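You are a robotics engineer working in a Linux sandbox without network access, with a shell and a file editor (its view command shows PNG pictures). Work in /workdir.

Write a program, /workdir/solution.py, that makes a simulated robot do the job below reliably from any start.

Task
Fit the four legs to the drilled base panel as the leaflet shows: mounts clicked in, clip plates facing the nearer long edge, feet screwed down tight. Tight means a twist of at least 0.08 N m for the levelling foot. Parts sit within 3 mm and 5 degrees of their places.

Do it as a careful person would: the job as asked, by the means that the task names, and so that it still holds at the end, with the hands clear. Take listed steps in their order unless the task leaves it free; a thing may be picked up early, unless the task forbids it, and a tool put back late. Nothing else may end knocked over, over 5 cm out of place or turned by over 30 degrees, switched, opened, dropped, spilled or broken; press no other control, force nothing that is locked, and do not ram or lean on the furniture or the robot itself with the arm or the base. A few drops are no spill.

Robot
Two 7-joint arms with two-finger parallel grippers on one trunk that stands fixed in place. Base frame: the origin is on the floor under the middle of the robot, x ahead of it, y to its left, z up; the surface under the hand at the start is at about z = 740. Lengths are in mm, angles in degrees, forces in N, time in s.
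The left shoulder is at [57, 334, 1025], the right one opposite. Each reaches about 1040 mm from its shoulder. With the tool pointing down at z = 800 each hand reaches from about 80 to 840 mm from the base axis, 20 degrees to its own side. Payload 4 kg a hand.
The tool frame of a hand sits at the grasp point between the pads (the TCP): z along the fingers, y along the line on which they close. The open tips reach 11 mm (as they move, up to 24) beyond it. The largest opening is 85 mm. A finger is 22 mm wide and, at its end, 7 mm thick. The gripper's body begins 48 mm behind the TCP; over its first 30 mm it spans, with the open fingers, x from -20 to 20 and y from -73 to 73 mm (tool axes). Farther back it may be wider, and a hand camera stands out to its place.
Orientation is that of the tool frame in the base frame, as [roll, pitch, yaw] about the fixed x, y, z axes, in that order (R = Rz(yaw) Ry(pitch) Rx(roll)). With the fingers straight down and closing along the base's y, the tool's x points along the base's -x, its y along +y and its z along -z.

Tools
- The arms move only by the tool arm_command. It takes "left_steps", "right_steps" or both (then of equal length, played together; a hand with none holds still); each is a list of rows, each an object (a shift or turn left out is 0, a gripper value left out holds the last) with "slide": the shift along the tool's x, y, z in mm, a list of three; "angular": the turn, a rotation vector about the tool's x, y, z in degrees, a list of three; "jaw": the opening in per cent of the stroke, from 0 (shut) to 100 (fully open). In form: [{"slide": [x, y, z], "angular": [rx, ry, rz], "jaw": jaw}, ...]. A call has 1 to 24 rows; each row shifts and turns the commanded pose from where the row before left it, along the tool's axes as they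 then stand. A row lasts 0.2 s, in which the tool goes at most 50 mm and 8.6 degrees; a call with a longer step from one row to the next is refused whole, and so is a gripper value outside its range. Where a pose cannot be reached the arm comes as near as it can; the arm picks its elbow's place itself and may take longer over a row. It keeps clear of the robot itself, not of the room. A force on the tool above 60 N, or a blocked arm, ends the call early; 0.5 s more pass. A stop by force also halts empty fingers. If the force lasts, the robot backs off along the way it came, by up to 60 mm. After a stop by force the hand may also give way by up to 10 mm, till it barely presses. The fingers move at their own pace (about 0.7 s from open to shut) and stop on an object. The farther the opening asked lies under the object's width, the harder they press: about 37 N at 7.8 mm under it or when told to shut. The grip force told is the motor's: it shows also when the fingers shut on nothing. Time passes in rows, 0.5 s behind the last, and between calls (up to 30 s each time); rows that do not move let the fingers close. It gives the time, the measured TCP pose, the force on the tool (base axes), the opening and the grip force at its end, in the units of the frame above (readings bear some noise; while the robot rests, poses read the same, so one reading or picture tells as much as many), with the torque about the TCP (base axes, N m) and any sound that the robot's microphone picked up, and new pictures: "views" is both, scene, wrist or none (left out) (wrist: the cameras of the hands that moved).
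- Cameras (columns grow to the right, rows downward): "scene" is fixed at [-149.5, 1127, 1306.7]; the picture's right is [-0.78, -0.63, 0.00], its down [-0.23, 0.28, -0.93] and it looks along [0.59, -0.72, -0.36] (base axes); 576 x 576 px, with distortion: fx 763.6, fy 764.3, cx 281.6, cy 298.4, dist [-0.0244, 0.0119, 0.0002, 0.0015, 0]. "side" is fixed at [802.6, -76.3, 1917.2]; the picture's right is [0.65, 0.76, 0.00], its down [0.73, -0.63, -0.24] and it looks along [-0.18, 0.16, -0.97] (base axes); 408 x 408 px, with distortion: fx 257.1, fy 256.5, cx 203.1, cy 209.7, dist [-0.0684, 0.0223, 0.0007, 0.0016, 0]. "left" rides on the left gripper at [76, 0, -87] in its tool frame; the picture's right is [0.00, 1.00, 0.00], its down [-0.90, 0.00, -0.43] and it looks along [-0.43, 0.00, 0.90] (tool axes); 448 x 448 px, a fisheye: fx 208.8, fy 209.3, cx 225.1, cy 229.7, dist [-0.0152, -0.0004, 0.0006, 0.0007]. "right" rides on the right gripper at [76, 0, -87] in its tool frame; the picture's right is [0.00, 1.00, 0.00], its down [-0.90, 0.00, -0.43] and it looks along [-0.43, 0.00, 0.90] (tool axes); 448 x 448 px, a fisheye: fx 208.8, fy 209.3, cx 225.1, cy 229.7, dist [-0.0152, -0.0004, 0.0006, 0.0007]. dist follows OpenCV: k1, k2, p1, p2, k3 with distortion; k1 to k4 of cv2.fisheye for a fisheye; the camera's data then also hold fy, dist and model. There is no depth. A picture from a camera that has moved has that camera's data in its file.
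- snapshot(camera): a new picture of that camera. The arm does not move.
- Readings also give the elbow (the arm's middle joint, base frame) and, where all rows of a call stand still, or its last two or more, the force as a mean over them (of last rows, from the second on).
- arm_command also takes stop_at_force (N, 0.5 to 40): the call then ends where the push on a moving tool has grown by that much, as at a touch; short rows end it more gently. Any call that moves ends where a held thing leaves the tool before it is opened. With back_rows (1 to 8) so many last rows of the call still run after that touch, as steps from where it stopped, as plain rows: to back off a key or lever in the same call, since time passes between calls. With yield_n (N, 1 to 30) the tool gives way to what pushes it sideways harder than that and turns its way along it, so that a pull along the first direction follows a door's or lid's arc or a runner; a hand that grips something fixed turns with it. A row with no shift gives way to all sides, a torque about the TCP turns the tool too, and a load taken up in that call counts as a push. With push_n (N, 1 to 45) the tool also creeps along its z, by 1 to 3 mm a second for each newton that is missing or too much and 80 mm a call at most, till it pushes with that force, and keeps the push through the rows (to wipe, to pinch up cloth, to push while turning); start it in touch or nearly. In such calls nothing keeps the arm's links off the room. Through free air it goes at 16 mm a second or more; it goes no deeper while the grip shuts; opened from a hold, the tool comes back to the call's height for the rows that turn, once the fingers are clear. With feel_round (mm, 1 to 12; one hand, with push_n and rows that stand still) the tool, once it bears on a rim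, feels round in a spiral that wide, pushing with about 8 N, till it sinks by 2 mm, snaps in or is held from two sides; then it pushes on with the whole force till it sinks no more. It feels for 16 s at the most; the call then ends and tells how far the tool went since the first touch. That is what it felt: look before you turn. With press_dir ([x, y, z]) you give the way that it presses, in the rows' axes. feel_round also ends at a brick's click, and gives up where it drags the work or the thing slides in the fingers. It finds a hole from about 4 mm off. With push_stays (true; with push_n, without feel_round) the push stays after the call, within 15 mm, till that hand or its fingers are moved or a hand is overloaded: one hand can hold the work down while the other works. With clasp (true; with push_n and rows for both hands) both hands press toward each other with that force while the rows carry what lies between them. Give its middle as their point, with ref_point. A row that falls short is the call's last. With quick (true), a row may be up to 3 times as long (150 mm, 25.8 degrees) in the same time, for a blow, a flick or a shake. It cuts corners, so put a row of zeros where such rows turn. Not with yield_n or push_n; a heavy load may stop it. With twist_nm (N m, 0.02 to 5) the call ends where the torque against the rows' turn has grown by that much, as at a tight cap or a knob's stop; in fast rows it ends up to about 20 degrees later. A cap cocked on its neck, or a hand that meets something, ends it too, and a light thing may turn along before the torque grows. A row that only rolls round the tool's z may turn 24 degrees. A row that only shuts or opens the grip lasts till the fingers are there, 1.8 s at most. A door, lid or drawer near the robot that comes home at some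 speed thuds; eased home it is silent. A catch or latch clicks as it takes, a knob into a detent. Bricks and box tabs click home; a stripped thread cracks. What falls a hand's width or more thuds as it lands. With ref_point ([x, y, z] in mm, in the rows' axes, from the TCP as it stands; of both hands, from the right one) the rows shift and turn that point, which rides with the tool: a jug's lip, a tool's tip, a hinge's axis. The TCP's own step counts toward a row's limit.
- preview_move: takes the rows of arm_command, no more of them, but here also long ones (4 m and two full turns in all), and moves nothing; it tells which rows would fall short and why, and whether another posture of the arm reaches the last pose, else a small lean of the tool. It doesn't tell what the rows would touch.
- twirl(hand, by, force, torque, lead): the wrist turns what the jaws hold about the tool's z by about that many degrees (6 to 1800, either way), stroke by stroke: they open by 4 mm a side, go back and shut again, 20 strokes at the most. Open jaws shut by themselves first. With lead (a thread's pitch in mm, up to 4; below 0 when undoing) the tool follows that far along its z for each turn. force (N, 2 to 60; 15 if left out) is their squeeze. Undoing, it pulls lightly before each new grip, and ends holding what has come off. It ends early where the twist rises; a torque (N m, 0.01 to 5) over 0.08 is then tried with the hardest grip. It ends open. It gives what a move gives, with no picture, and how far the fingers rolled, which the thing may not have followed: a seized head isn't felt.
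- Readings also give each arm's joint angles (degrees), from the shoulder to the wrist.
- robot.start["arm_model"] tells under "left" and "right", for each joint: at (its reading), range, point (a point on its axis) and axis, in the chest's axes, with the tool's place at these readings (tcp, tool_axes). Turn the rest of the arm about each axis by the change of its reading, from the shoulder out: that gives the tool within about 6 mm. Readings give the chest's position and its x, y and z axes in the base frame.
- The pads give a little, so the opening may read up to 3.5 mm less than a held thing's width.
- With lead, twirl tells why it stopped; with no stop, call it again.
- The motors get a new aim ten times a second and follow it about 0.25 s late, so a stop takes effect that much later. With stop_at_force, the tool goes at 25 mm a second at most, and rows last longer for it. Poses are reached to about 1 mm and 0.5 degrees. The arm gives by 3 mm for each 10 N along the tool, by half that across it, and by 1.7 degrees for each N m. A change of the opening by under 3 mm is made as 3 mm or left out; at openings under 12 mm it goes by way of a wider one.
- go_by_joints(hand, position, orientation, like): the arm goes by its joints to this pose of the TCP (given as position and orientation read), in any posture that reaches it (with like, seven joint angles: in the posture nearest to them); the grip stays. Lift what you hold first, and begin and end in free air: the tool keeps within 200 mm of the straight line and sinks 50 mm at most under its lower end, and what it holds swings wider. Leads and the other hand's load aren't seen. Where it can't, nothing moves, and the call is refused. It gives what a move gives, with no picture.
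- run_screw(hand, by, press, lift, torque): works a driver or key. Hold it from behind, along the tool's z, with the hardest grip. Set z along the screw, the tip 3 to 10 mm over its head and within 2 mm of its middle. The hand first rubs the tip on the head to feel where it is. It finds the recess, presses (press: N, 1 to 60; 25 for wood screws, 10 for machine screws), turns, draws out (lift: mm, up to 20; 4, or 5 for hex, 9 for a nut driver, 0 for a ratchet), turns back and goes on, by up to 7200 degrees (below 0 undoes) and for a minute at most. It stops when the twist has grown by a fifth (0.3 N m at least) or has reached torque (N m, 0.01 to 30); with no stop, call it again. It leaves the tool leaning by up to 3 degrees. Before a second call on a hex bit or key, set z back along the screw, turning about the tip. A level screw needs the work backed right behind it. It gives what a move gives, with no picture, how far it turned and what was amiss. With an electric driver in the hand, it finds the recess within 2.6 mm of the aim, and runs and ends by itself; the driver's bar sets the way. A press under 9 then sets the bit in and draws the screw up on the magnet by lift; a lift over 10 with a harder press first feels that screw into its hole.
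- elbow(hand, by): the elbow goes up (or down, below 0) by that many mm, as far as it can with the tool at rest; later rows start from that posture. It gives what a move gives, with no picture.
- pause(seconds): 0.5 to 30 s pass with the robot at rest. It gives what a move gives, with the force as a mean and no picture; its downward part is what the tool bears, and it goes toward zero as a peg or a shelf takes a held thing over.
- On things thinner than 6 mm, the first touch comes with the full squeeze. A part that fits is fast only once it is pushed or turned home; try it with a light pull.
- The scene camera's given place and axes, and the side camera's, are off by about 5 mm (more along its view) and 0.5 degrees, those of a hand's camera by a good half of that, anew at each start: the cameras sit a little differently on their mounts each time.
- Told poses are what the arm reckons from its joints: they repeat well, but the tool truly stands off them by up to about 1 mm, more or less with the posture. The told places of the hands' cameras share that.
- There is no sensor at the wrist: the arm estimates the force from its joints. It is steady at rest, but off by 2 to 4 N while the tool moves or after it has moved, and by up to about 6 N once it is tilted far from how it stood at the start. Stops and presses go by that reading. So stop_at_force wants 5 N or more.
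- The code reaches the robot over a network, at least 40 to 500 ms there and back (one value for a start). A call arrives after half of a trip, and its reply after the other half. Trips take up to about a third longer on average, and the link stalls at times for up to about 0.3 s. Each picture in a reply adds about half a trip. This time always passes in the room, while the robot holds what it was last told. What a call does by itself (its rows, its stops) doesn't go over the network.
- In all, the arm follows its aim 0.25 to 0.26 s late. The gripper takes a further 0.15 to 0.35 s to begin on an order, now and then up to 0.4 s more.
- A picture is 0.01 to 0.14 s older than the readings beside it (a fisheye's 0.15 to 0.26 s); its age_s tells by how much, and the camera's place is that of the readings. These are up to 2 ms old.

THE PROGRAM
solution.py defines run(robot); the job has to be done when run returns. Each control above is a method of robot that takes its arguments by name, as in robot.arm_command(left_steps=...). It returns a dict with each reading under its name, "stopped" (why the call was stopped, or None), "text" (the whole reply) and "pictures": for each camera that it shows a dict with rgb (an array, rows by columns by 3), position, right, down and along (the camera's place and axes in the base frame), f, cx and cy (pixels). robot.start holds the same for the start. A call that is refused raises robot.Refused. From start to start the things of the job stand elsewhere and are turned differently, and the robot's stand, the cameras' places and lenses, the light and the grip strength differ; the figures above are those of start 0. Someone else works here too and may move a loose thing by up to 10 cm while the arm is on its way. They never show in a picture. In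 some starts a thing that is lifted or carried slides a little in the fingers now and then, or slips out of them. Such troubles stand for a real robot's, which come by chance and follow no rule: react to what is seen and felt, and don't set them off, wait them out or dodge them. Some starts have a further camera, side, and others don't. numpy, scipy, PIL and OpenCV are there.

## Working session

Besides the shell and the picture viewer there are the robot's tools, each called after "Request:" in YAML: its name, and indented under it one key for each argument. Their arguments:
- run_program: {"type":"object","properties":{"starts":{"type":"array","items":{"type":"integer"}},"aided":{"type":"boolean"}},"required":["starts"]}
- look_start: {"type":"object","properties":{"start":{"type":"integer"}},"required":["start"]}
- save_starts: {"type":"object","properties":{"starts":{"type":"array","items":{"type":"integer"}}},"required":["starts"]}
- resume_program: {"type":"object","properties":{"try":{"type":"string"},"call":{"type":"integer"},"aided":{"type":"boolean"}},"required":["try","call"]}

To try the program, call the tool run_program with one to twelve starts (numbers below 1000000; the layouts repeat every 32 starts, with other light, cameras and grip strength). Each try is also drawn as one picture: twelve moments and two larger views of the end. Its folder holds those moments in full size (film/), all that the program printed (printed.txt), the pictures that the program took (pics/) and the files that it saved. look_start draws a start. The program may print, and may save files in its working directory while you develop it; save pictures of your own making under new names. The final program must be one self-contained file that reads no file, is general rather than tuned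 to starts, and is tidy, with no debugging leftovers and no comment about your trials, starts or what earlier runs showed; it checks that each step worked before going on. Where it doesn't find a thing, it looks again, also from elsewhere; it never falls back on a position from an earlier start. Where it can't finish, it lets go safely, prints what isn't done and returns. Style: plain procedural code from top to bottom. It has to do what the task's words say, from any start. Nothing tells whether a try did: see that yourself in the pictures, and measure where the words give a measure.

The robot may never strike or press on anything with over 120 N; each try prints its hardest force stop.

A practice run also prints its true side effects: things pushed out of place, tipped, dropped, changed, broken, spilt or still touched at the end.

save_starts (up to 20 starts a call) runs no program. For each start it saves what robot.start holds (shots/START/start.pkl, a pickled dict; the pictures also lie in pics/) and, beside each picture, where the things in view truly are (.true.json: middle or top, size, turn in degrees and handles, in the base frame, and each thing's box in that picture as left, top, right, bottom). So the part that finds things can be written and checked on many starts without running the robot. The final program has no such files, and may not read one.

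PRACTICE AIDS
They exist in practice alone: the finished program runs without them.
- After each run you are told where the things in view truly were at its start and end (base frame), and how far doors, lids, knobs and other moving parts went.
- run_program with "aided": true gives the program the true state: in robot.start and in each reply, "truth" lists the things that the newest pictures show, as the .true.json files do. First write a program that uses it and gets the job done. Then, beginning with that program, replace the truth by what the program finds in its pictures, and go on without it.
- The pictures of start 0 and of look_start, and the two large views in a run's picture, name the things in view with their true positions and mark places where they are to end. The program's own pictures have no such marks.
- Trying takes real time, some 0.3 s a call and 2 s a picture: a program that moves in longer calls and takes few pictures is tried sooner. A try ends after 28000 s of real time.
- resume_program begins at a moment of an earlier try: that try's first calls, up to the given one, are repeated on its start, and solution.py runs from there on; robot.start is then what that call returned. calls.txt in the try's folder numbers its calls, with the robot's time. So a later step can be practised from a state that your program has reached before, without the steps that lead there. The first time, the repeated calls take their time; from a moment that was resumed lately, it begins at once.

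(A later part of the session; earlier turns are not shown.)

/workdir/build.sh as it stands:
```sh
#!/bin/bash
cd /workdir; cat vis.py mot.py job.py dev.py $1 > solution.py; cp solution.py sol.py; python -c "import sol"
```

```bash
cd /workdir; sed -i 's/^def print(\*a): say(.PRINT.,\*a); _print(\*a)/def print(*a,**k):\n    if "wall" in state: say("PRINT",*a)\n    _print(*a,**k)/' dev.py; ./build.sh; rm -f trace.txt; export OMP_NUM_THREADS=1; (python t16.py 0 1 2 5 7 12 13 > o1.txt & python t16.py 16 17 18 19 23 27 31 > o2.txt; wait); cat o1.txt o2.txt
```

```text
0 | 5 5 4 5 | 4 6 4 11/5 | 5 4 4 4 | 2 S9/25 2 2 2 7s
1 | 6 7 4 4 | 4 8/5 4 5 | 8 4 4 6 | 2 S9/25 2 2 S8/20 3 8s
2 | 4 6 5 5 | 4 4 9/5 9/5 | 5 5 4 4 | 2 S9/20 2 2 3 7s
5 | 7 7 7 4 | 9/5 S12/35 7 4 S8/20 6 | 7 5 8 4 | 2 S8/20 6 2 8 9s
7 | 5 5 4 5 | 4 S10/30 5 4 4 | 5 4 5 4 | 5 S10/30 3 2 2 8s
12 | 4 17/10 4 11/5 | 4 4 4 4 | 4 5 5 5 | 2 2 4 S9/25 2 7s
13 | 6 4 4 11/5 | 4 4 4 6 | 7 4 4 4 | 3 4 3 S9/25 5 7s
16 | 5 5 5 6 | 4 4 4 5 | 5 4 4 4 | 2 3 S8/10 2 S9/25 2 11s
17 | 5 5 5 5 | 4 6 4 S11/25 5 | 5 4 4 4 | 2 S8/20 2 4 S5/10 3 10s
18 | 7 6 4 4 | 6 S15/35 4 4 6 | 8 4 4 4 | 2 S9/25 2 2 7 8s
19 | 10/5 5 5 9 | 5 8 4 10/5 | 10/5 4 7 4 | 2 S6/10 4 3 S9/25 9 9s
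23 | 6 5 4 6 | 4 4 4 S15/35 7 | 7 4 4 4 | 2 4 2 5 6s
27 | 5 5 5 6 | 4 6 4 5 | 4 4 5 4 | 2 S9/25 2 2 6 7s
31 | 4 4 4 7 | 4 4 7 S12/35 4 | 5 4 4 4 | 2 S7/20 2 2 2 8s
```

```bash
cd /workdir && ls && wc -l vis.py mot.py job.py dev.py && cat build.sh && cat vis.py
```

```text
build.sh
cal0.pkl
cam.py
dev.py
exp.py
job.py
lib0.py
mont.py
mot.py
o1.txt
o2.txt
panels.pkl
pics
prep.py
runs
shots
showlog.py
sol.py
solution.py
start0
survey.pkl
t1.py
t10.py
t11.py
t12.py
t13.py
t14.py
t15.py
t16.py
t2.py
t3.py
t4.py
t5.py
t6.py
t7.py
t8.py
t9.py
v
vis.py
  437 vis.py
  296 mot.py
  308 job.py
   52 dev.py
 1093 total
#!/bin/bash
cd /workdir; cat vis.py mot.py job.py dev.py $1 > solution.py; cp solution.py sol.py; python -c "import sol"
from functools import lru_cache

import cv2
import numpy as np
from scipy.optimize import least_squares
from scipy.spatial.transform import Rotation

# ---------------------------------------------------------------- geometry

def turn(vector):
    """Rotation matrix of a rotation vector given in degrees."""
    return Rotation.from_rotvec(np.asarray(vector, float), degrees=True).as_matrix()


def frame(position=(0, 0, 0), rotation=np.eye(3)):
    T = np.eye(4)
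    T[:3, :3], T[:3, 3] = rotation, position
    return T


def upright(x, y, z, yaw=0.0):
    return frame((x, y, z), turn((0, 0, yaw)))


def apply(T, points):
    return np.asarray(points, float) @ T[:3, :3].T + T[:3, 3]


def unit(v):
    return v / (np.linalg.norm(v, axis=-1, keepdims=True) + 1e-12)


def heading(T):
    return np.degrees(np.arctan2(T[1, 0] - T[0, 1], T[0, 0] + T[1, 1]))


def lean(T):
    return np.degrees(np.arccos(np.clip(T[2, 2], -1, 1)))


def wrap(angle, period=360.0):
    return (angle + period / 2) % period - period / 2


def disc(radius, x=0.0, y=0.0, corners=32):
    a = np.arange(corners) * 2 * np.pi / corners
    return np.c_[x + radius * np.cos(a), y + radius * np.sin(a)]


def oblong(x0, x1, y0, y1):
    return np.array([[x0, y0], [x1, y0], [x1, y1], [x0, y1]], float)


def prism(outline, z0, z1):
    """A convex solid: its corners, its faces (normal, offset) and its edges with the two faces they join."""
    k = len(outline)
    i = np.arange(k)
    j = (i + 1) % k
    corners = np.r_[np.c_[outline, np.full(k, z0)], np.c_[outline, np.full(k, z1)]]
    side = unit(np.cross(corners[j] - corners[i], [0, 0, 1]))
    normals = np.r_[side, [[0, 0, -1], [0, 0, 1]]]
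    offsets = np.r_[(side * corners[:k]).sum(1), -z0, z1]
    edges = np.r_[np.c_[i, j, i, np.full(k, k)], np.c_[i + k, j + k, i, np.full(k, k + 1)], np.c_[j, j + k, i, j]]
    wire = np.concatenate([np.linspace(a, b, int(np.linalg.norm(b - a) / 6) + 2) for a, b in corners[edges[:, :2]]])
    return {"corners": corners, "normals": normals, "offsets": offsets, "edges": edges, "wire": np.unique(wire.round(3), axis=0)}


def ring(inner, outer, start, end, z0, z1, pieces=16):
    a = np.radians(np.linspace(start, end, pieces + 1))
    d = np.c_[np.cos(a), np.sin(a)]
    return [prism(np.array([inner * d[i], outer * d[i], outer * d[i + 1], inner * d[i + 1]]), z0, z1)
            for i in range(pieces)]


# Each part upright on its own base: its solids, and the mark on its top (outline, height, +1 if darker inside).
PARTS = {
    "mount": {"solids": [prism(oblong(-34.6, 34.6, -25.6, 25.6), 9, 12.7), prism(disc(21.5), 12.7, 34)]
              + [prism(disc(3.0, x, y, 8), 0, 9) for x in (-27, 27) for y in (-17, 17)],
              "mark": (oblong(-12.3, 12.3, -12.3, 12.3), 34, 1), "height": 34, "period": 180,
              "rests": [((0, 0, 0), 180), ((180, 0, 0), 180), ((101, 0, 0), 360), ((0, 122, 0), 360)]},
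    "tube": {"solids": [prism(oblong(-11.4, 11.4, -11.4, 11.4), 0, 20), prism(disc(16.7), 20, 85)],
             "mark": (disc(10.75), 84, 1), "height": 85, "period": 90,
             "rests": [((0, 0, 0), 90), ((90, 0, 0), 360)]},
    "foot": {"solids": [prism(disc(26.6), 16, 29.5), prism(disc(9, corners=16), 0, 16)],
             "mark": (disc(20.1), 30, -1), "height": 30, "period": 15,
             "rests": [((0, 0, 0), 15), ((180, 0, 0), 15), ((42, 0, 0), 360), ((90, 0, 0), 360)]},
    "clip": {"solids": ring(17.5, 21.3, -140, 140, 0, 16)
             + [prism(oblong(20, 28.3, -6.5, 6.5), 0, 16), prism(oblong(28.3, 30.9, -22.7, 22.7), 0, 16)],
             "mark": None, "height": 16, "period": 360,
             "rests": [((0, 0, 0), 360), ((0, 90, 0), 180), ((0, -90, 0), 180), ((90, 0, 0), 360)]},
}

# ---------------------------------------------------------------- cameras

def camera(picture, mounting=np.zeros(6)):
    """A hand camera's picture with its pose, corrected by how the camera sits on its mount."""
    u, _, v = np.linalg.svd(np.array([picture["right"], picture["down"], picture["along"]], float).T)
    T = frame(picture["position"], u @ v) @ frame(mounting[:3], turn(mounting[3:]))
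    return dict(picture, T=T, eye=T[:3, 3])


def project(cam, points):
    q = (np.asarray(points, float) - cam["eye"]) @ cam["T"][:3, :3]
    r = np.hypot(q[..., 0], q[..., 1]) + 1e-9
    t = np.arctan2(r, q[..., 2])
    k = cam["dist"]
    s = t * (1 + t ** 2 * (k[0] + t ** 2 * (k[1] + t ** 2 * (k[2] + t ** 2 * k[3])))) / r
    return np.stack([cam["cx"] + cam["f"] * q[..., 0] * s, cam["cy"] + cam["fy"] * q[..., 1] * s], -1)


def sample(cam, image, points):
    uv = project(cam, points).astype(np.float32)
    return cv2.remap(image, uv[..., 0], uv[..., 1], cv2.INTER_CUBIC)


def blocked(solids, T, eye, points):
    """Which sight lines from the eye through these points meet one of the solids placed at T."""
    back = np.linalg.inv(T)
    o = apply(back, eye)
    d = apply(back, points) - o
    hit = np.zeros(len(points), bool)
    for s in solids:
        rate = d @ s["normals"].T
        t = (s["offsets"] - s["normals"] @ o) / np.where(np.abs(rate) < 1e-9, 1e-9, rate)
        hit |= np.where(rate < 0, t, 0).max(1) < np.where(rate >= 0, t, np.inf).min(1)
    return hit


def along_edges(a, b, middle, eye, spacing=1.5):
    """Points spread along the edges a-b, each with the direction across its edge and away from middle."""
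    counts = np.maximum(1, np.round(np.linalg.norm(b - a, axis=1) / spacing)).astype(int)
    k = np.repeat(np.arange(len(a)), counts)
    share = (np.arange(len(k)) - (np.cumsum(counts) - counts)[k] + 0.5) / counts[k]
    points = a[k] + share[:, None] * (b - a)[k]
    across = np.cross((b - a)[k], unit(points - eye))
    seen = np.linalg.norm(across, axis=1) / np.linalg.norm(b - a, axis=1)[k]
    across = unit(across)
    return points, across * np.sign(((points - middle) * across).sum(1))[:, None], seen


def contour(kind, T, eye):
    """Points on a part's outline and on the mark on its top; sign is 0 on the outline."""
    part, out = PARTS[kind], []
    own_eye = apply(np.linalg.inv(T), eye)
    for s in part["solids"]:
        front = s["normals"] @ own_eye > s["offsets"]
        e = s["edges"][front[s["edges"][:, 2]] != front[s["edges"][:, 3]]]
        c = apply(T, s["corners"])
        out.append(along_edges(c[e[:, 0]], c[e[:, 1]], c.mean(0), eye))
    points, across, seen = (np.concatenate(v) for v in zip(*out))
    keep = ~blocked(part["solids"], T, eye, points + 0.2 * across) & ~blocked(part["solids"], T, eye, points + 2.0 * across)
    points, across, seen, sign = points[keep], across[keep], seen[keep], np.zeros(keep.sum())
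    if part["mark"] and unit(own_eye - (0, 0, part["height"]))[2] > 0.3:
        outline, z, bright = part["mark"]
        c = apply(T, np.c_[outline, np.full(len(outline), z)])
        p, n, w = along_edges(c, np.roll(c, -1, 0), c.mean(0), eye)
        points, across, seen, sign = np.r_[points, p], np.r_[across, n], np.r_[seen, w], np.r_[sign, np.full(len(p), bright)]
    return points, across, seen, sign


def tones(cam, white):
    """Brightness and warmth (red less blue) of a picture, scaled so that the panel's white is 200."""
    image = cv2.GaussianBlur(cam["rgb"].astype(np.float32) * (200 / np.asarray(white, np.float32)), (0, 0), 0.6)
    return np.dstack([image.mean(2), image[..., 0] - image[..., 2]])


def finger_tip(gap):
    """How far the finger tips reach beyond the TCP at this opening."""
    return np.sqrt(57.15 ** 2 - (gap / 2 - 5) ** 2) - 32.1


@lru_cache(maxsize=None)
def hand_solids(gap):
    """The gripper in its tool frame, about 3 mm enlarged."""
    tip, g = finger_tip(gap), gap / 2
    solids = [prism(oblong(-22, 22, -45, 45), -90, -49), prism(disc(40, corners=12), -90, -76)]
    for a, b, x, z0, z1 in ((g - 3, g + 10, 14, tip - 22, tip + 3), (g - 3, g + 16, 15, tip - 40, tip - 22),
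                            (g - 5, g + 34, 21, tip - 56, tip - 38), (g / 2 - 3, max(g + 34, 66), 21, -78, tip - 56)):
        solids += [prism(oblong(-x, x, a, b), z0, z1), prism(oblong(-x, x, -b, -a), z0, z1)]
    return solids


def find_edges(kind, T, cam, reach, others, outline):
    """How far the edges in the picture lie from those of the part at T."""
    points, across, seen, sign = contour(kind, T, cam["eye"])
    keep = np.linalg.norm(project(cam, points) - (cam["cx"], cam["cy"]), axis=1) < 208
    keep &= (sign != 0) | outline
    for solids, place in [(hand_solids(cam["gap"]), cam["tool"])] + others:
        keep &= ~blocked(solids, place, cam["eye"], points + across)
    points, across, seen, sign = points[keep], across[keep], seen[keep], sign[keep]
    if not len(points):
        return points, across, seen, seen, seen, seen
    scale = max(1.0, np.linalg.norm(T[:3, 3] - cam["eye"]) / 190)
    steps = np.arange(-reach - 0.75, reach + 0.76, 0.25)
    profile = sample(cam, cam["tones"], points[:, None] + scale * steps[None, :, None] * across[:, None])
    rise, steps = profile[:, 4:] - profile[:, :-4], steps[2:-2]
    on_white = profile[:, -1:, 1] < 0.15 * profile[:, -1:, 0]
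    by_brightness = on_white if kind == "clip" else 1.0
    score = np.where(sign[:, None] == 0, 1.5 * rise[..., 1] + by_brightness * rise[..., 0], 1.5 * sign[:, None] * rise[..., 0])
    k, i = np.arange(len(points)), np.clip(score.argmax(1), 1, len(steps) - 2)
    a, b, c = score[k, i - 1], score[k, i], score[k, i + 1]
    found = (b >= a) & (b >= c) & (b > 6)
    offset = np.where(found, steps[i] + 0.125 * (a - c) / np.minimum(a - 2 * b + c, -1e-6), 0)
    return points, across, scale * offset, seen / scale ** 2, found, np.full(len(points), scale)


def fit_part(kind, T, cams, spread, others=(), outline=True):
    """Moves the part at T onto its edges in the pictures; spread: how far it may be off (mm, degrees).
    Gives the pose and the share of its edges that were found where they should be."""
    start, centre = T, (0, 0, PARTS[kind]["height"] / 2)
    stiffness = 1 / np.r_[spread, 0.2] ** 2
    swell = 0.0
    for reach in (5, 4, 3, 2, 1.5, 1.5, 1.5):
        points, across, offset, seen, found, scale = (np.concatenate(v) for v in zip(
            *[find_edges(kind, T, cam, reach, list(others), outline) for cam in cams]))
        if found.sum() < 12:
            return start, 0.0
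        middle = apply(T, centre)
        gone = np.r_[middle - apply(start, centre), Rotation.from_matrix(T[:3, :3] @ start[:3, :3].T).as_rotvec(degrees=True), 0]
        J = np.c_[across, np.radians(np.cross(points - middle, across)), np.ones(len(points))]
        x = np.r_[np.zeros(6), swell]
        for _ in range(6):
            miss = (offset - J @ x) / scale
            w = 2.0 * seen * found / (1 + (miss / (reach / 4)) ** 2)
            x = np.linalg.solve(J.T @ (J * w[:, None]) + np.diag(stiffness), J.T @ (w * offset) - stiffness * gone)
        swell = x[6]
        T = frame(middle + x[:3], turn(x[3:6])) @ frame(-middle) @ T
    return T, float(np.sum(seen * found * (np.abs(miss) < 0.8)) / seen.sum())

# ---------------------------------------------------------------- the panel

TABLE, PANEL_TOP = 740.0, 756.0
PEGS = np.array([[x, y, 0] for x in (-17, 17) for y in (-27, 27)], float)


def find_spots(cam, centre, half, z, step=0.5):
    """Round dark spots of a drill hole's size on white, on the level z: their places and the white around them."""
    x, y = np.meshgrid(np.arange(-half[0], half[0], step) + centre[0], np.arange(-half[1], half[1], step) + centre[1])
    rgb = sample(cam, cam["rgb"], np.dstack([x, y, np.full(x.shape, z)])).astype(np.float32)
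    grey = rgb.mean(2)
    size = int(16 / step) | 1
    around = cv2.morphologyEx(cv2.GaussianBlur(grey, (0, 0), 0.8 / step), cv2.MORPH_CLOSE, np.ones((size, size), np.uint8))
    dark = 1 - grey / np.maximum(around, 1)
    count, _, stats, _ = cv2.connectedComponentsWithStats((dark > 0.2).astype(np.uint8))
    spots, whites, m = [], [], int(2.5 / step)
    for left, top, w, h, area in stats[1:count]:
        if not (18 < area * step ** 2 < 110 and area > 0.6 * w * h and max(w, h) < 1.7 * min(w, h)) or min(left, top) < m:
            continue
        box = np.s_[top - m:top + h + m, left - m:left + w + m]
        rim = np.concatenate([rgb[box][0], rgb[box][-1], rgb[box][:, 0], rgb[box][:, -1]])
        white = np.median(rim, 0)
        if white.min() < 80 or white[2] < 0.68 * white[0] or rim.mean(1).min() < 0.75 * white.mean():
            continue
        weight = np.clip((dark[box] - 0.1) / 0.25, 0, 1)
        spots.append([np.sum(weight * x[box]) / weight.sum(), np.sum(weight * y[box]) / weight.sum(), z])
        whites.append(white)
    return np.array(spots).reshape(-1, 3), np.array(whites).reshape(-1, 3)


def leg_places(panel):
    """The four legs' frames on the panel (x, y, z, yaw)."""
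    return [upright(*panel) @ frame((x, y, 0)) for x in (-88, 88) for y in (-155, 155)]


def panel_holes(panel):
    return np.concatenate([apply(place, PEGS) for place in leg_places(panel)])


def calibrate(shots, panel):
    """How the camera sits on its mount and where the panel lies, from pictures of the holes."""
    seen, whites = [], []
    for shot in shots:
        cam = camera(shot)
        spots, white = find_spots(cam, panel[:2], (133, 210), panel[2])
        if len(spots):
            distance = np.linalg.norm(spots[:, None] - panel_holes(panel), axis=2)
            good = (distance.min(1) < 14) & (np.linalg.norm(spots - cam["eye"], axis=1) < 320)
            seen.append((shot, distance.argmin(1)[good], project(cam, spots[good])))
            whites.append(white[good])
    if sum(len(uv) for _, _, uv in seen) < 16:
        return np.zeros(6), panel, None, np.inf

    def misses(x):
        holes = panel_holes(x[6:])
        return np.concatenate([(project(camera(s, x[:6]), holes[i]) - uv).ravel() for s, i, uv in seen]
                              + [0.25 * np.r_[x[:6], x[8] - PANEL_TOP] / (3, 3, 4, 0.3, 0.3, 0.3, 0.7)])
    fit = least_squares(misses, np.r_[np.zeros(6), panel], loss="soft_l1", f_scale=0.4)
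    return fit.x[:6], fit.x[6:], np.median(np.concatenate(whites), 0), np.sqrt(np.mean(fit.fun ** 2))


def guess_panel(cams):
    """The panel's pose from the pattern of its sixteen holes, and how many of them were seen."""
    spots = np.concatenate([find_spots(cam, (620, 0), (260, 420), PANEL_TOP, 1.0)[0] for cam in cams])
    best = (0, None)
    for a in spots:
        for b in spots:
            d = b - a
            if d[1] > 30 and abs(np.linalg.norm(d) - 54) < 4:
                panel = np.array([0, 0, PANEL_TOP, np.degrees(np.arctan2(-d[0], d[1]))])
                holes = panel_holes(panel)
                for hole in holes[::2]:
                    miss = np.linalg.norm(holes[:, None] + a - hole - spots, axis=2).min(1)
                    score = np.sum(1 / (1 + (miss / 10) ** 4))
                    if score > best[0]:
                        best = (score, panel + np.r_[a - hole, 0])
    return best


# ---------------------------------------------------------------- finding the parts

BOARD = prism(oblong(-140, 140, -209, 209), -16, 0)
BLOCKS = prism(oblong(-160, 160, -229, 229), -16, 0)
ON_TABLE = (10, 10, 0.3, 0.1, 0.1, 20)


@lru_cache(maxsize=None)
def wire(kind):
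    return np.concatenate([s["wire"] for s in PARTS[kind]["solids"]])


def middle_of(kind, T):
    return apply(T, (0, 0, PARTS[kind]["height"] / 2))


def ground(panel, points):
    """The height of what lies under these points: the panel or the table."""
    local = np.abs(apply(np.linalg.inv(upright(*panel)), points))
    return np.where((local[..., 0] < 140) & (local[..., 1] < 209), panel[2], panel[2] - 16)


def resting(kind, rest, yaw, place):
    """The pose of a part that lies on a level surface with its middle over place."""
    T = frame(rotation=turn((0, 0, yaw)) @ turn(rest))
    return frame(np.asarray(place) - np.r_[middle_of(kind, T)[:2], apply(T, wire(kind))[:, 2].min()]) @ T


def silhouette(cam, solids, T):
    mask = np.zeros(cam["rgb"].shape[:2], np.uint8)
    for s in solids:
        cv2.fillConvexPoly(mask, cv2.convexHull(np.int32(16 * project(cam, apply(T, s["wire"])))), 1, shift=4)
    return mask > 0


def likeness(cam, bench, known):
    """For each pixel, +1 if it looks like a part, -1 if like the table or the panel, 0 if it tells nothing new."""
    light, warmth = cam["tones"][..., 0], cam["tones"][..., 1]
    on_panel = silhouette(cam, [BOARD], upright(*bench["panel"]))
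    white = np.percentile(light[on_panel], 80) if on_panel.sum() > 2000 else 200
    dark = np.where(on_panel, np.clip((0.75 - light / white) / 0.1, -1, 1), np.clip((190 - light) / 25, 0, 1))
    image = np.minimum(dark, np.clip((0.24 - warmth / (light + 10)) / 0.12, -1, 1))
    rows, columns = np.indices(light.shape)
    hidden = (np.hypot(columns - cam["cx"], rows - cam["cy"]) > 212) | silhouette(cam, hand_solids(cam["gap"]), cam["tool"])
    for thing in known:
        hidden |= covered(cam, thing["kind"], thing["T"])
    table = np.zeros(light.shape, np.uint8)
    cv2.fillPoly(table, [np.int32(project(cam, bench["outline"]))], 1)
    return np.float32(np.where(hidden | ((table == 0) & (image > 0)), 0, image))


def covered(cam, kind, T):
    return cv2.dilate(np.uint8(silhouette(cam, PARTS[kind]["solids"], T)), np.ones((5, 5), np.uint8)) > 0


def best_cover(kind, T, views):
    """Slides the part at T to where it covers most that looks like a part: the score, its share and the pose."""
    steps = np.arange(-24, 25, 3.0)
    shifts = np.array([[x, y, 0] for x in steps for y in steps])
    score, size, middle = np.zeros(len(shifts)), 1, middle_of(kind, T)
    for cam, image in views:
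        pixels = np.argwhere(silhouette(cam, PARTS[kind]["solids"], T))
        stride = len(pixels) // 300 + 1
        moves = np.round(project(cam, middle + shifts) - project(cam, middle)).astype(int)[:, None, ::-1]
        at = np.clip(pixels[::stride] + moves, 0, len(image) - 1)
        values = image[at[..., 0], at[..., 1]]
        score, size = score + stride * values.sum(1), size + stride * (values != 0).sum(1)
    best = score.argmax()
    return score[best], score[best] / size[best], frame(shifts[best]) @ T


def identify(seed, views, others):
    """The part that best explains the pictures near a place on the table, or None."""
    options, fits = [], []
    for kind, part in PARTS.items():
        for rest, period in part["rests"]:
            poses = [resting(kind, rest, yaw, seed) for yaw in np.arange(0, period, 15)]
            score, share, T = max((best_cover(kind, T, views) for T in poses), key=lambda o: o[0])
            options.append((score * (0.9 if any(rest) else 1), share, T, kind))
    options.sort(key=lambda o: -o[0])
    for score, share, T, kind in options[:4]:
        if share > 0.3 and score > 0.6 * options[0][0]:
            T, quality = fit_part(kind, T, [cam for cam, _ in views], ON_TABLE, others)
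            if quality > 0.5:
                fits.append((score * quality, {"kind": kind, "T": T, "quality": quality, "share": share}))
    return max(fits, key=lambda f: f[0])[1] if fits else None


def find_parts(cams, bench, known, area, faintest=0.12):
    """The parts that the pictures show over the area of the grid, other than the known ones."""
    images = [likeness(cam, bench, known) for cam in cams]
    grid = bench["grid"]
    level = grid + (0, 0, 12)
    weights = [np.maximum(unit(cam["eye"] - level)[..., 2], 0) / np.sum((cam["eye"] - level) ** 2, -1) for cam in cams]
    pixels = [np.clip(project(cam, level).round().astype(int), 0, len(cam["rgb"]) - 1) for cam in cams]
    found, area = [], area & bench["open"]
    while True:
        values = np.array([image[at[..., 1], at[..., 0]] for image, at in zip(images, pixels)])
        seen = np.array(weights) * (values != 0)
        heat = cv2.GaussianBlur(np.maximum((seen * values).sum(0) / (seen.sum(0) + 2e-6), 0), (0, 0), 2.5) * area
        i, j = np.unravel_index(heat.argmax(), heat.shape)
        if heat[i, j] < faintest:
            return found
        nearby = seen[:, max(i - 5, 0):i + 6, max(j - 5, 0):j + 6].mean((1, 2))
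        views = [(cams[k], images[k]) for k in np.argsort(-nearby)[:4] if nearby[k] > 0.1 * nearby.max()]
        others = [(PARTS[t["kind"]]["solids"], t["T"]) for t in known + found if np.linalg.norm(t["T"][:3, 3] - grid[i, j]) < 150]
        thing = identify(grid[i, j], views, others)
        log('seed', grid[i, j], heat[i, j], thing)
        area &= np.linalg.norm(grid - grid[i, j], axis=2) > 20
        if thing:
            found.append(thing)
            for cam, image in zip(cams, images):
                image[covered(cam, thing["kind"], thing["T"])] = 0


def map_bench(cams, panel):
    """A grid over the table, where on it loose parts can lie, and points on what stands behind and beside that."""
    x, y = np.meshgrid(np.arange(-280, 420, 4.0), np.arange(-700, 701, 4.0), indexing="ij")
    grid = apply(upright(*panel), np.dstack([x, y, np.full(x.shape, -16)]))
    tones_seen = np.array([sample(cam, cam["tones"], grid) for cam in cams])
    grid[..., 2] = ground(panel, grid)
    bare = (np.sum(tones_seen[..., 1] > 0.3 * (tones_seen[..., 0] + 10), 0) >= 2) | (grid[..., 2] == panel[2])
    bare = (bare | (x < 140)) & (bare.mean(0) > 0.5) & (bare.mean(1) > 0.5)[:, None]
    taken = cv2.morphologyEx(cv2.morphologyEx(cv2.medianBlur(np.uint8(~bare), 9), cv2.MORPH_OPEN, np.ones((17, 17))), cv2.MORPH_CLOSE, np.ones((21, 21)))
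    height = np.minimum(7.0 * np.cumsum(taken * (x > 0), axis=0), 280) * taken
    fixtures = [grid[(height > z) & (cv2.erode(height, np.ones((3, 3))) <= z)] + (0, 0, z) for z in range(0, 280, 14)]
    outline = max(cv2.findContours(1 - taken, cv2.RETR_EXTERNAL, cv2.CHAIN_APPROX_NONE)[0], key=len)[:, 0]
    return {"panel": panel, "grid": grid, "open": cv2.dilate(taken, np.ones((5, 5))) == 0,
            "outline": grid[outline[:, 1], outline[:, 0]], "fixtures": np.concatenate(fixtures)}
```

```bash
cd /workdir && cat mot.py
```

```text
# ---------------------------------------------------------------- moving an arm

SIDE = {"left": 1, "right": -1}
DOWN = np.diag([-1.0, 1.0, -1.0])
WRIST, SPAN = 309.5, 730.0
HAND_BACK = [prism(disc(48, corners=12), -260, -76), prism(oblong(30, 105, -28, 28), -130, -66)]

state = {}
optics = {}
bench = {}
things = []


class Trouble(Exception):
    """A step did not work out; it can be tried again."""


def note(reply):
    state.update(reply)
    return reply


def tool_pose(hand):
    return frame(state[hand + "_position"], Rotation.from_euler("xyz", state[hand + "_orientation"], degrees=True).as_matrix())


def gap_of(hand):
    return round(state[hand + "_finger_gap"])


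def pointing(position, yaw, tilt=(0, 0, 0)):
    """A tool pose: fingers down and camera toward the robot, then turned by yaw, then tilted."""
    return frame(position, turn(tilt) @ turn((0, 0, yaw)) @ DOWN)


def raised(T, height):
    return frame((0, 0, height)) @ T


def shoulder(hand):
    return np.asarray(state["chest position"]) + np.array([60, 330 * SIDE[hand], 0]) @ np.asarray(state["chest axes"])


def bearing(hand, position):
    x, y, _ = position - shoulder(hand)
    return np.degrees(np.arctan2(y, x))


def waypoint(hand, T, roll=172):
    """A tool pose as position, yaw and tilt, with the yaw counted so that the wrist's roll is nearest to this one."""
    axis = np.cross((0, 0, -1), T[:3, 2])
    tilt = unit(axis) * np.degrees(np.arctan2(np.linalg.norm(axis), -T[2, 2]))
    near = bearing(hand, apply(T, (0, 0, -WRIST))) + SIDE[hand] * roll
    return np.r_[T[:3, 3], near + wrap(heading(turn(-tilt) @ T[:3, :3] @ DOWN) - near), tilt]


def here(hand):
    return waypoint(hand, tool_pose(hand), 172 - state[hand + "_joint angles"][6])


def within_reach(hand, T):
    """The pose, leaning outward about the TCP by as much as the arm's length asks."""
    wrist, root = -T[:3, 2], shoulder(hand) - T[:3, 3]
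    far = np.linalg.norm(root)
    widest = np.arccos(np.clip((WRIST ** 2 + far ** 2 - SPAN ** 2) / (2 * WRIST * far), -1, 1))
    excess = max(np.degrees(np.arccos(wrist @ root / far) - widest), 0)
    return frame(T[:3, 3], turn(excess * unit(np.cross(wrist, root))) @ T[:3, :3])


def strain(hand, T, beyond=0):
    """How awkward a tool pose is for the arm; infinite if it is out of reach by more than beyond."""
    wrist = apply(T, (0, 0, -WRIST))
    span, point = np.linalg.norm(wrist - shoulder(hand)), waypoint(hand, T)
    roll, tilt = abs(SIDE[hand] * (point[3] - bearing(hand, wrist)) - 172), np.linalg.norm(point[4:])
    if not 290 < span < SPAN + beyond or roll > 168 or tilt > 58:
        return np.inf
    return (max(span - 660, 0) / 35) ** 2 + 2 * (roll / 168) ** 4 + tilt / 10


def path(hand, waypoints, step):
    """Tool poses along the waypoints, with a halt at each."""
    poses = []
    for a, b in zip(waypoints, waypoints[1:]):
        length = max(np.linalg.norm(b[:3] - a[:3]) / step, (abs(b[3] - a[3]) + np.linalg.norm(b[4:] - a[4:])) / 8)
        if length > 0.001:
            poses += [within_reach(hand, pointing(w[:3], w[3], w[4:])) for w in np.linspace(a, b, int(length) + 2)[1:]]
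            poses += poses[-1:]
    return poses


def rows_along(T, poses):
    rows = []
    for goal in poses:
        while T is not goal:
            change = np.linalg.inv(T) @ goal
            slide, angular = change[:3, 3], Rotation.from_matrix(change[:3, :3]).as_rotvec(degrees=True)
            parts = np.ceil(max(np.linalg.norm(slide) / 49, np.linalg.norm(angular) / 8.5, 1))
            rows.append({"slide": (slide / parts).tolist(), "angular": (angular / parts).tolist()})
            T = goal if parts == 1 else T @ frame(slide / parts, turn(angular / parts))
    return rows


def play(robot, hand, rows, **options):
    """Runs the rows; gives the reason if they were stopped. Raises Trouble if what was held is gone."""
    state["heard"] = ""
    for i in range(0, len(rows), 24):
        reply = note(robot.arm_command(**{hand + "_steps": rows[i:i + 24]}, **options))
        log('play', hand, reply, options)
        if reply["stopped"]:
            if "left the tool" in reply["stopped"]:
                raise Trouble("the part slipped out of the fingers")
            return reply["stopped"]
    return None


def move(robot, hand, goal, step=25, **options):
    """Goes straight to a pose nearby."""
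    start = here(hand)
    end = waypoint(hand, goal)
    end[3] = start[3] + wrap(end[3] - start[3])
    return play(robot, hand, rows_along(tool_pose(hand), path(hand, [start, end], step)) + [{}], **options)


def set_jaws(robot, hand, gap):
    play(robot, hand, [{"jaw": min(gap / 0.85, 100)}])


def press(robot, hand, force, rows, **options):
    """Pushes straight down with this force while the rows run."""
    down = -tool_pose(hand)[2, :3]
    return play(robot, hand, rows, push_n=force, press_dir=down.tolist(), **options)

# ---------------------------------------------------------------- keeping clear

def obstacles(but=()):
    """Points on all that stands on the table, but for these things."""
    if not bench:
        return np.zeros((0, 3))
    clouds = [apply(t["T"], wire(t["kind"])) for t in things if not any(t is other for other in but)]
    return np.concatenate(clouds + [bench["fixtures"], apply(upright(*bench["panel"]), BLOCKS["wire"])])


def clearance(solids, T, cloud):
    """How near the solids placed at T come to the points, up to 30 mm."""
    points = apply(np.linalg.inv(T), cloud)
    points = points[(np.abs(points[:, :2]).max(1) < 140) & (points[:, 2] < 130)]
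    return min((points @ s["normals"].T - s["offsets"]).max(1).min(initial=30) for s in solids)


def load_solid(kind, hold):
    """A box round the part held, in the tool frame."""
    points = apply(hold, wire(kind))
    low, high = points.min(0), points.max(0)
    return prism(oblong(low[0], high[0], low[1], high[1]), low[2], high[2])


def route(hand, start, end, height):
    """Up, across and down; what lies beside the leaflet is left and approached from the front."""
    corners = []
    for point in (start, end):
        above = np.r_[point[:2], height, point[3:]]
        corners.append([point, above, np.r_[min(point[0], state["front"]), above[1:]]])
    return corners[0] + corners[1][::-1]


def travel(robot, hand, goal, load=None):
    """Takes the hand to a pose by the lowest way that is clear for it and for its load."""
    start, end, cloud = here(hand), waypoint(hand, goal), obstacles()
    solids = hand_solids(gap_of(hand)) + HAND_BACK + ([load] if load else [])
    lowest = max(start[2], end[2], 0 if load else TABLE + 145)
    heights = lowest + np.arange(0, 160, 8)
    room = []
    for height in heights:
        across = path(hand, route(hand, start, end, height)[1:-1], 20)
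        room.append(min((clearance(solids, T, cloud) for T in across), default=30))
        if room[-1] > 11:
            break
    corners = route(hand, start, end, heights[np.argmax(room)])
    log('travel', hand, heights[np.argmax(room)], max(room))
    stopped = play(robot, hand, rows_along(tool_pose(hand), path(hand, corners, 36 if load else 45)) + [{}])
    miss = np.linalg.inv(tool_pose(hand)) @ within_reach(hand, goal)
    if stopped or np.linalg.norm(miss[:3, 3]) > 8 or Rotation.from_matrix(miss[:3, :3]).magnitude() > 0.1:
        raise Trouble("the %s arm did not get to its place (%s)" % (hand, stopped or "out of reach"))


def station(hand, x, y, height, roll, tilt=0):
    """A pose over the table, from the panel's middle toward the hand's own side, leaning outward by tilt."""
    position = np.r_[state["middle"] + (x, SIDE[hand] * y), TABLE + height]
    way = bearing(hand, position)
    return pointing(position, way + SIDE[hand] * roll, turn((0, 0, way)) @ (0, -tilt, 0))


def park(robot, hand):
    goal = station(hand, -190, 440, 250, 120)
    if np.linalg.norm(tool_pose(hand)[:3, 3] - goal[:3, 3]) > 20:
        travel(robot, hand, goal)


def take_over(robot, hand):
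    """Gets the other hand out of the way and opens this one."""
    park(robot, "left" if hand == "right" else "right")
    if gap_of(hand) < 80:
        set_jaws(robot, hand, 85)

# ---------------------------------------------------------------- looking

def snap(robot, hand):
    picture = robot.snapshot(camera=hand)["pictures"][hand]
    return dict(picture, tool=tool_pose(hand), gap=gap_of(hand))


def develop(hand, shot):
    cam = camera(shot, optics[hand]["mounting"])
    return dict(cam, tones=tones(cam, optics[hand]["white"]))


def look(robot, hand):
    return develop(hand, snap(robot, hand))


def shots_from(robot, hand, stations):
    shots = []
    for place in stations:
        travel(robot, hand, station(hand, *place))
        shots.append(snap(robot, hand))
        log('shot', hand, 'station', shots[-1], place)
    return shots


def neighbours(position, but=()):
    """The things near a place, as solids whose outlines are not to be mixed up with those sought."""
    return [(PARTS[t["kind"]]["solids"], t["T"]) for t in things
            if np.linalg.norm(t["T"][:2, 3] - position[:2]) < 220 and not any(t is other for other in but)]


NEAR_VIEWS = [(-40, 250, 245, 10), (-20, 460, 245, 10)]
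HOLE_VIEWS = [(-70, 140, 120, 10), (-70, 140, 120, 100), (-70, 140, 120, 190), (0, 120, 120, 280), (90, 120, 130, 190, 25)]
PANEL_VIEWS = [(0, 60, 200, 60), (-40, 130, 200, 170)]
FAR_VIEWS = [(140, 280, 210, 180, 30), (130, 450, 210, 180, 30)]


def find_panel(robot):
    """The panel's rough pose, from the hand cameras' first pictures or from further ones."""
    cams = [camera(robot.start["pictures"][hand]) for hand in SIDE]
    state.update(middle=np.array([600.0, 0.0]), front=700)
    for hand, place in (("left", (-60, 170, 260, 20)), ("right", (-60, 170, 260, 20)), (None, None)):
        score, panel = guess_panel(cams)
        if score > 12:
            state.update(middle=panel[:2], front=panel[0] + 100)
            return panel
        if hand:
            cams += [camera(shot) for shot in shots_from(robot, hand, [place])]
    raise Trouble("the drilled panel was not found")


def explore(robot):
    """Finds the panel, calibrates each hand's camera on its holes, and maps the table and the parts."""
    guess, cams = find_panel(robot), []
    for hand in SIDE:
        take_over(robot, hand)
        shots = shots_from(robot, hand, NEAR_VIEWS + HOLE_VIEWS + FAR_VIEWS)
        mounting, panel, white, miss = calibrate(shots[len(NEAR_VIEWS):-len(FAR_VIEWS)], guess)
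        log('calibrated', hand, mounting, panel, white, miss)
        if miss > 1:
            raise Trouble("the holes in the panel were not seen well enough")
        optics[hand] = {"mounting": mounting, "panel": panel, "white": white}
        cams += [develop(hand, shot) for shot in shots]
    bench.update(map_bench(cams, np.mean([optics[hand]["panel"] for hand in SIDE], 0)))
    things[:] = find_parts(cams, bench, [], bench["open"])
    log('things', things)


def survey(robot, hand):
    """Looks over the hand's side of the table anew, each time from somewhat different places."""
    take_over(robot, hand)
    state["surveys"] = state.get("surveys", 0) + 1
    shift = 30 * np.array([np.cos(2.4 * state["surveys"]), np.sin(2.4 * state["surveys"])]) - (10, 0)
    places = [(x + shift[0], y + shift[1], *rest) for x, y, *rest in NEAR_VIEWS + PANEL_VIEWS + FAR_VIEWS]
    cams = [develop(hand, shot) for shot in shots_from(robot, hand, places)]
    outward = SIDE[hand] * (bench["grid"][..., 1] - state["middle"][1])
    things[:] = [t for t in things if t.get("leg") or SIDE[hand] * (t["T"][1, 3] - state["middle"][1]) < -90]
    things.extend(find_parts(cams, bench, things, outward > -110))
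    log('things', things)


def has_changed(cam, around):
    """Whether the picture shows a loose part gone from its place, or one newly come near these places."""
    image = likeness(cam, bench, [])
    for thing in things:
        values = image[silhouette(cam, PARTS[thing["kind"]]["solids"], thing["T"])]
        if not thing.get("leg") and np.count_nonzero(values) > 400 and values.sum() < -0.4 * np.count_nonzero(values):
            log('gone', thing, values.sum() / np.count_nonzero(values))
            return True
    area = np.any([np.linalg.norm(bench["grid"][..., :2] - p[:2], axis=2) < 110 for p in around], 0)
    return bool(find_parts([cam], bench, things, area, 0.25))
```

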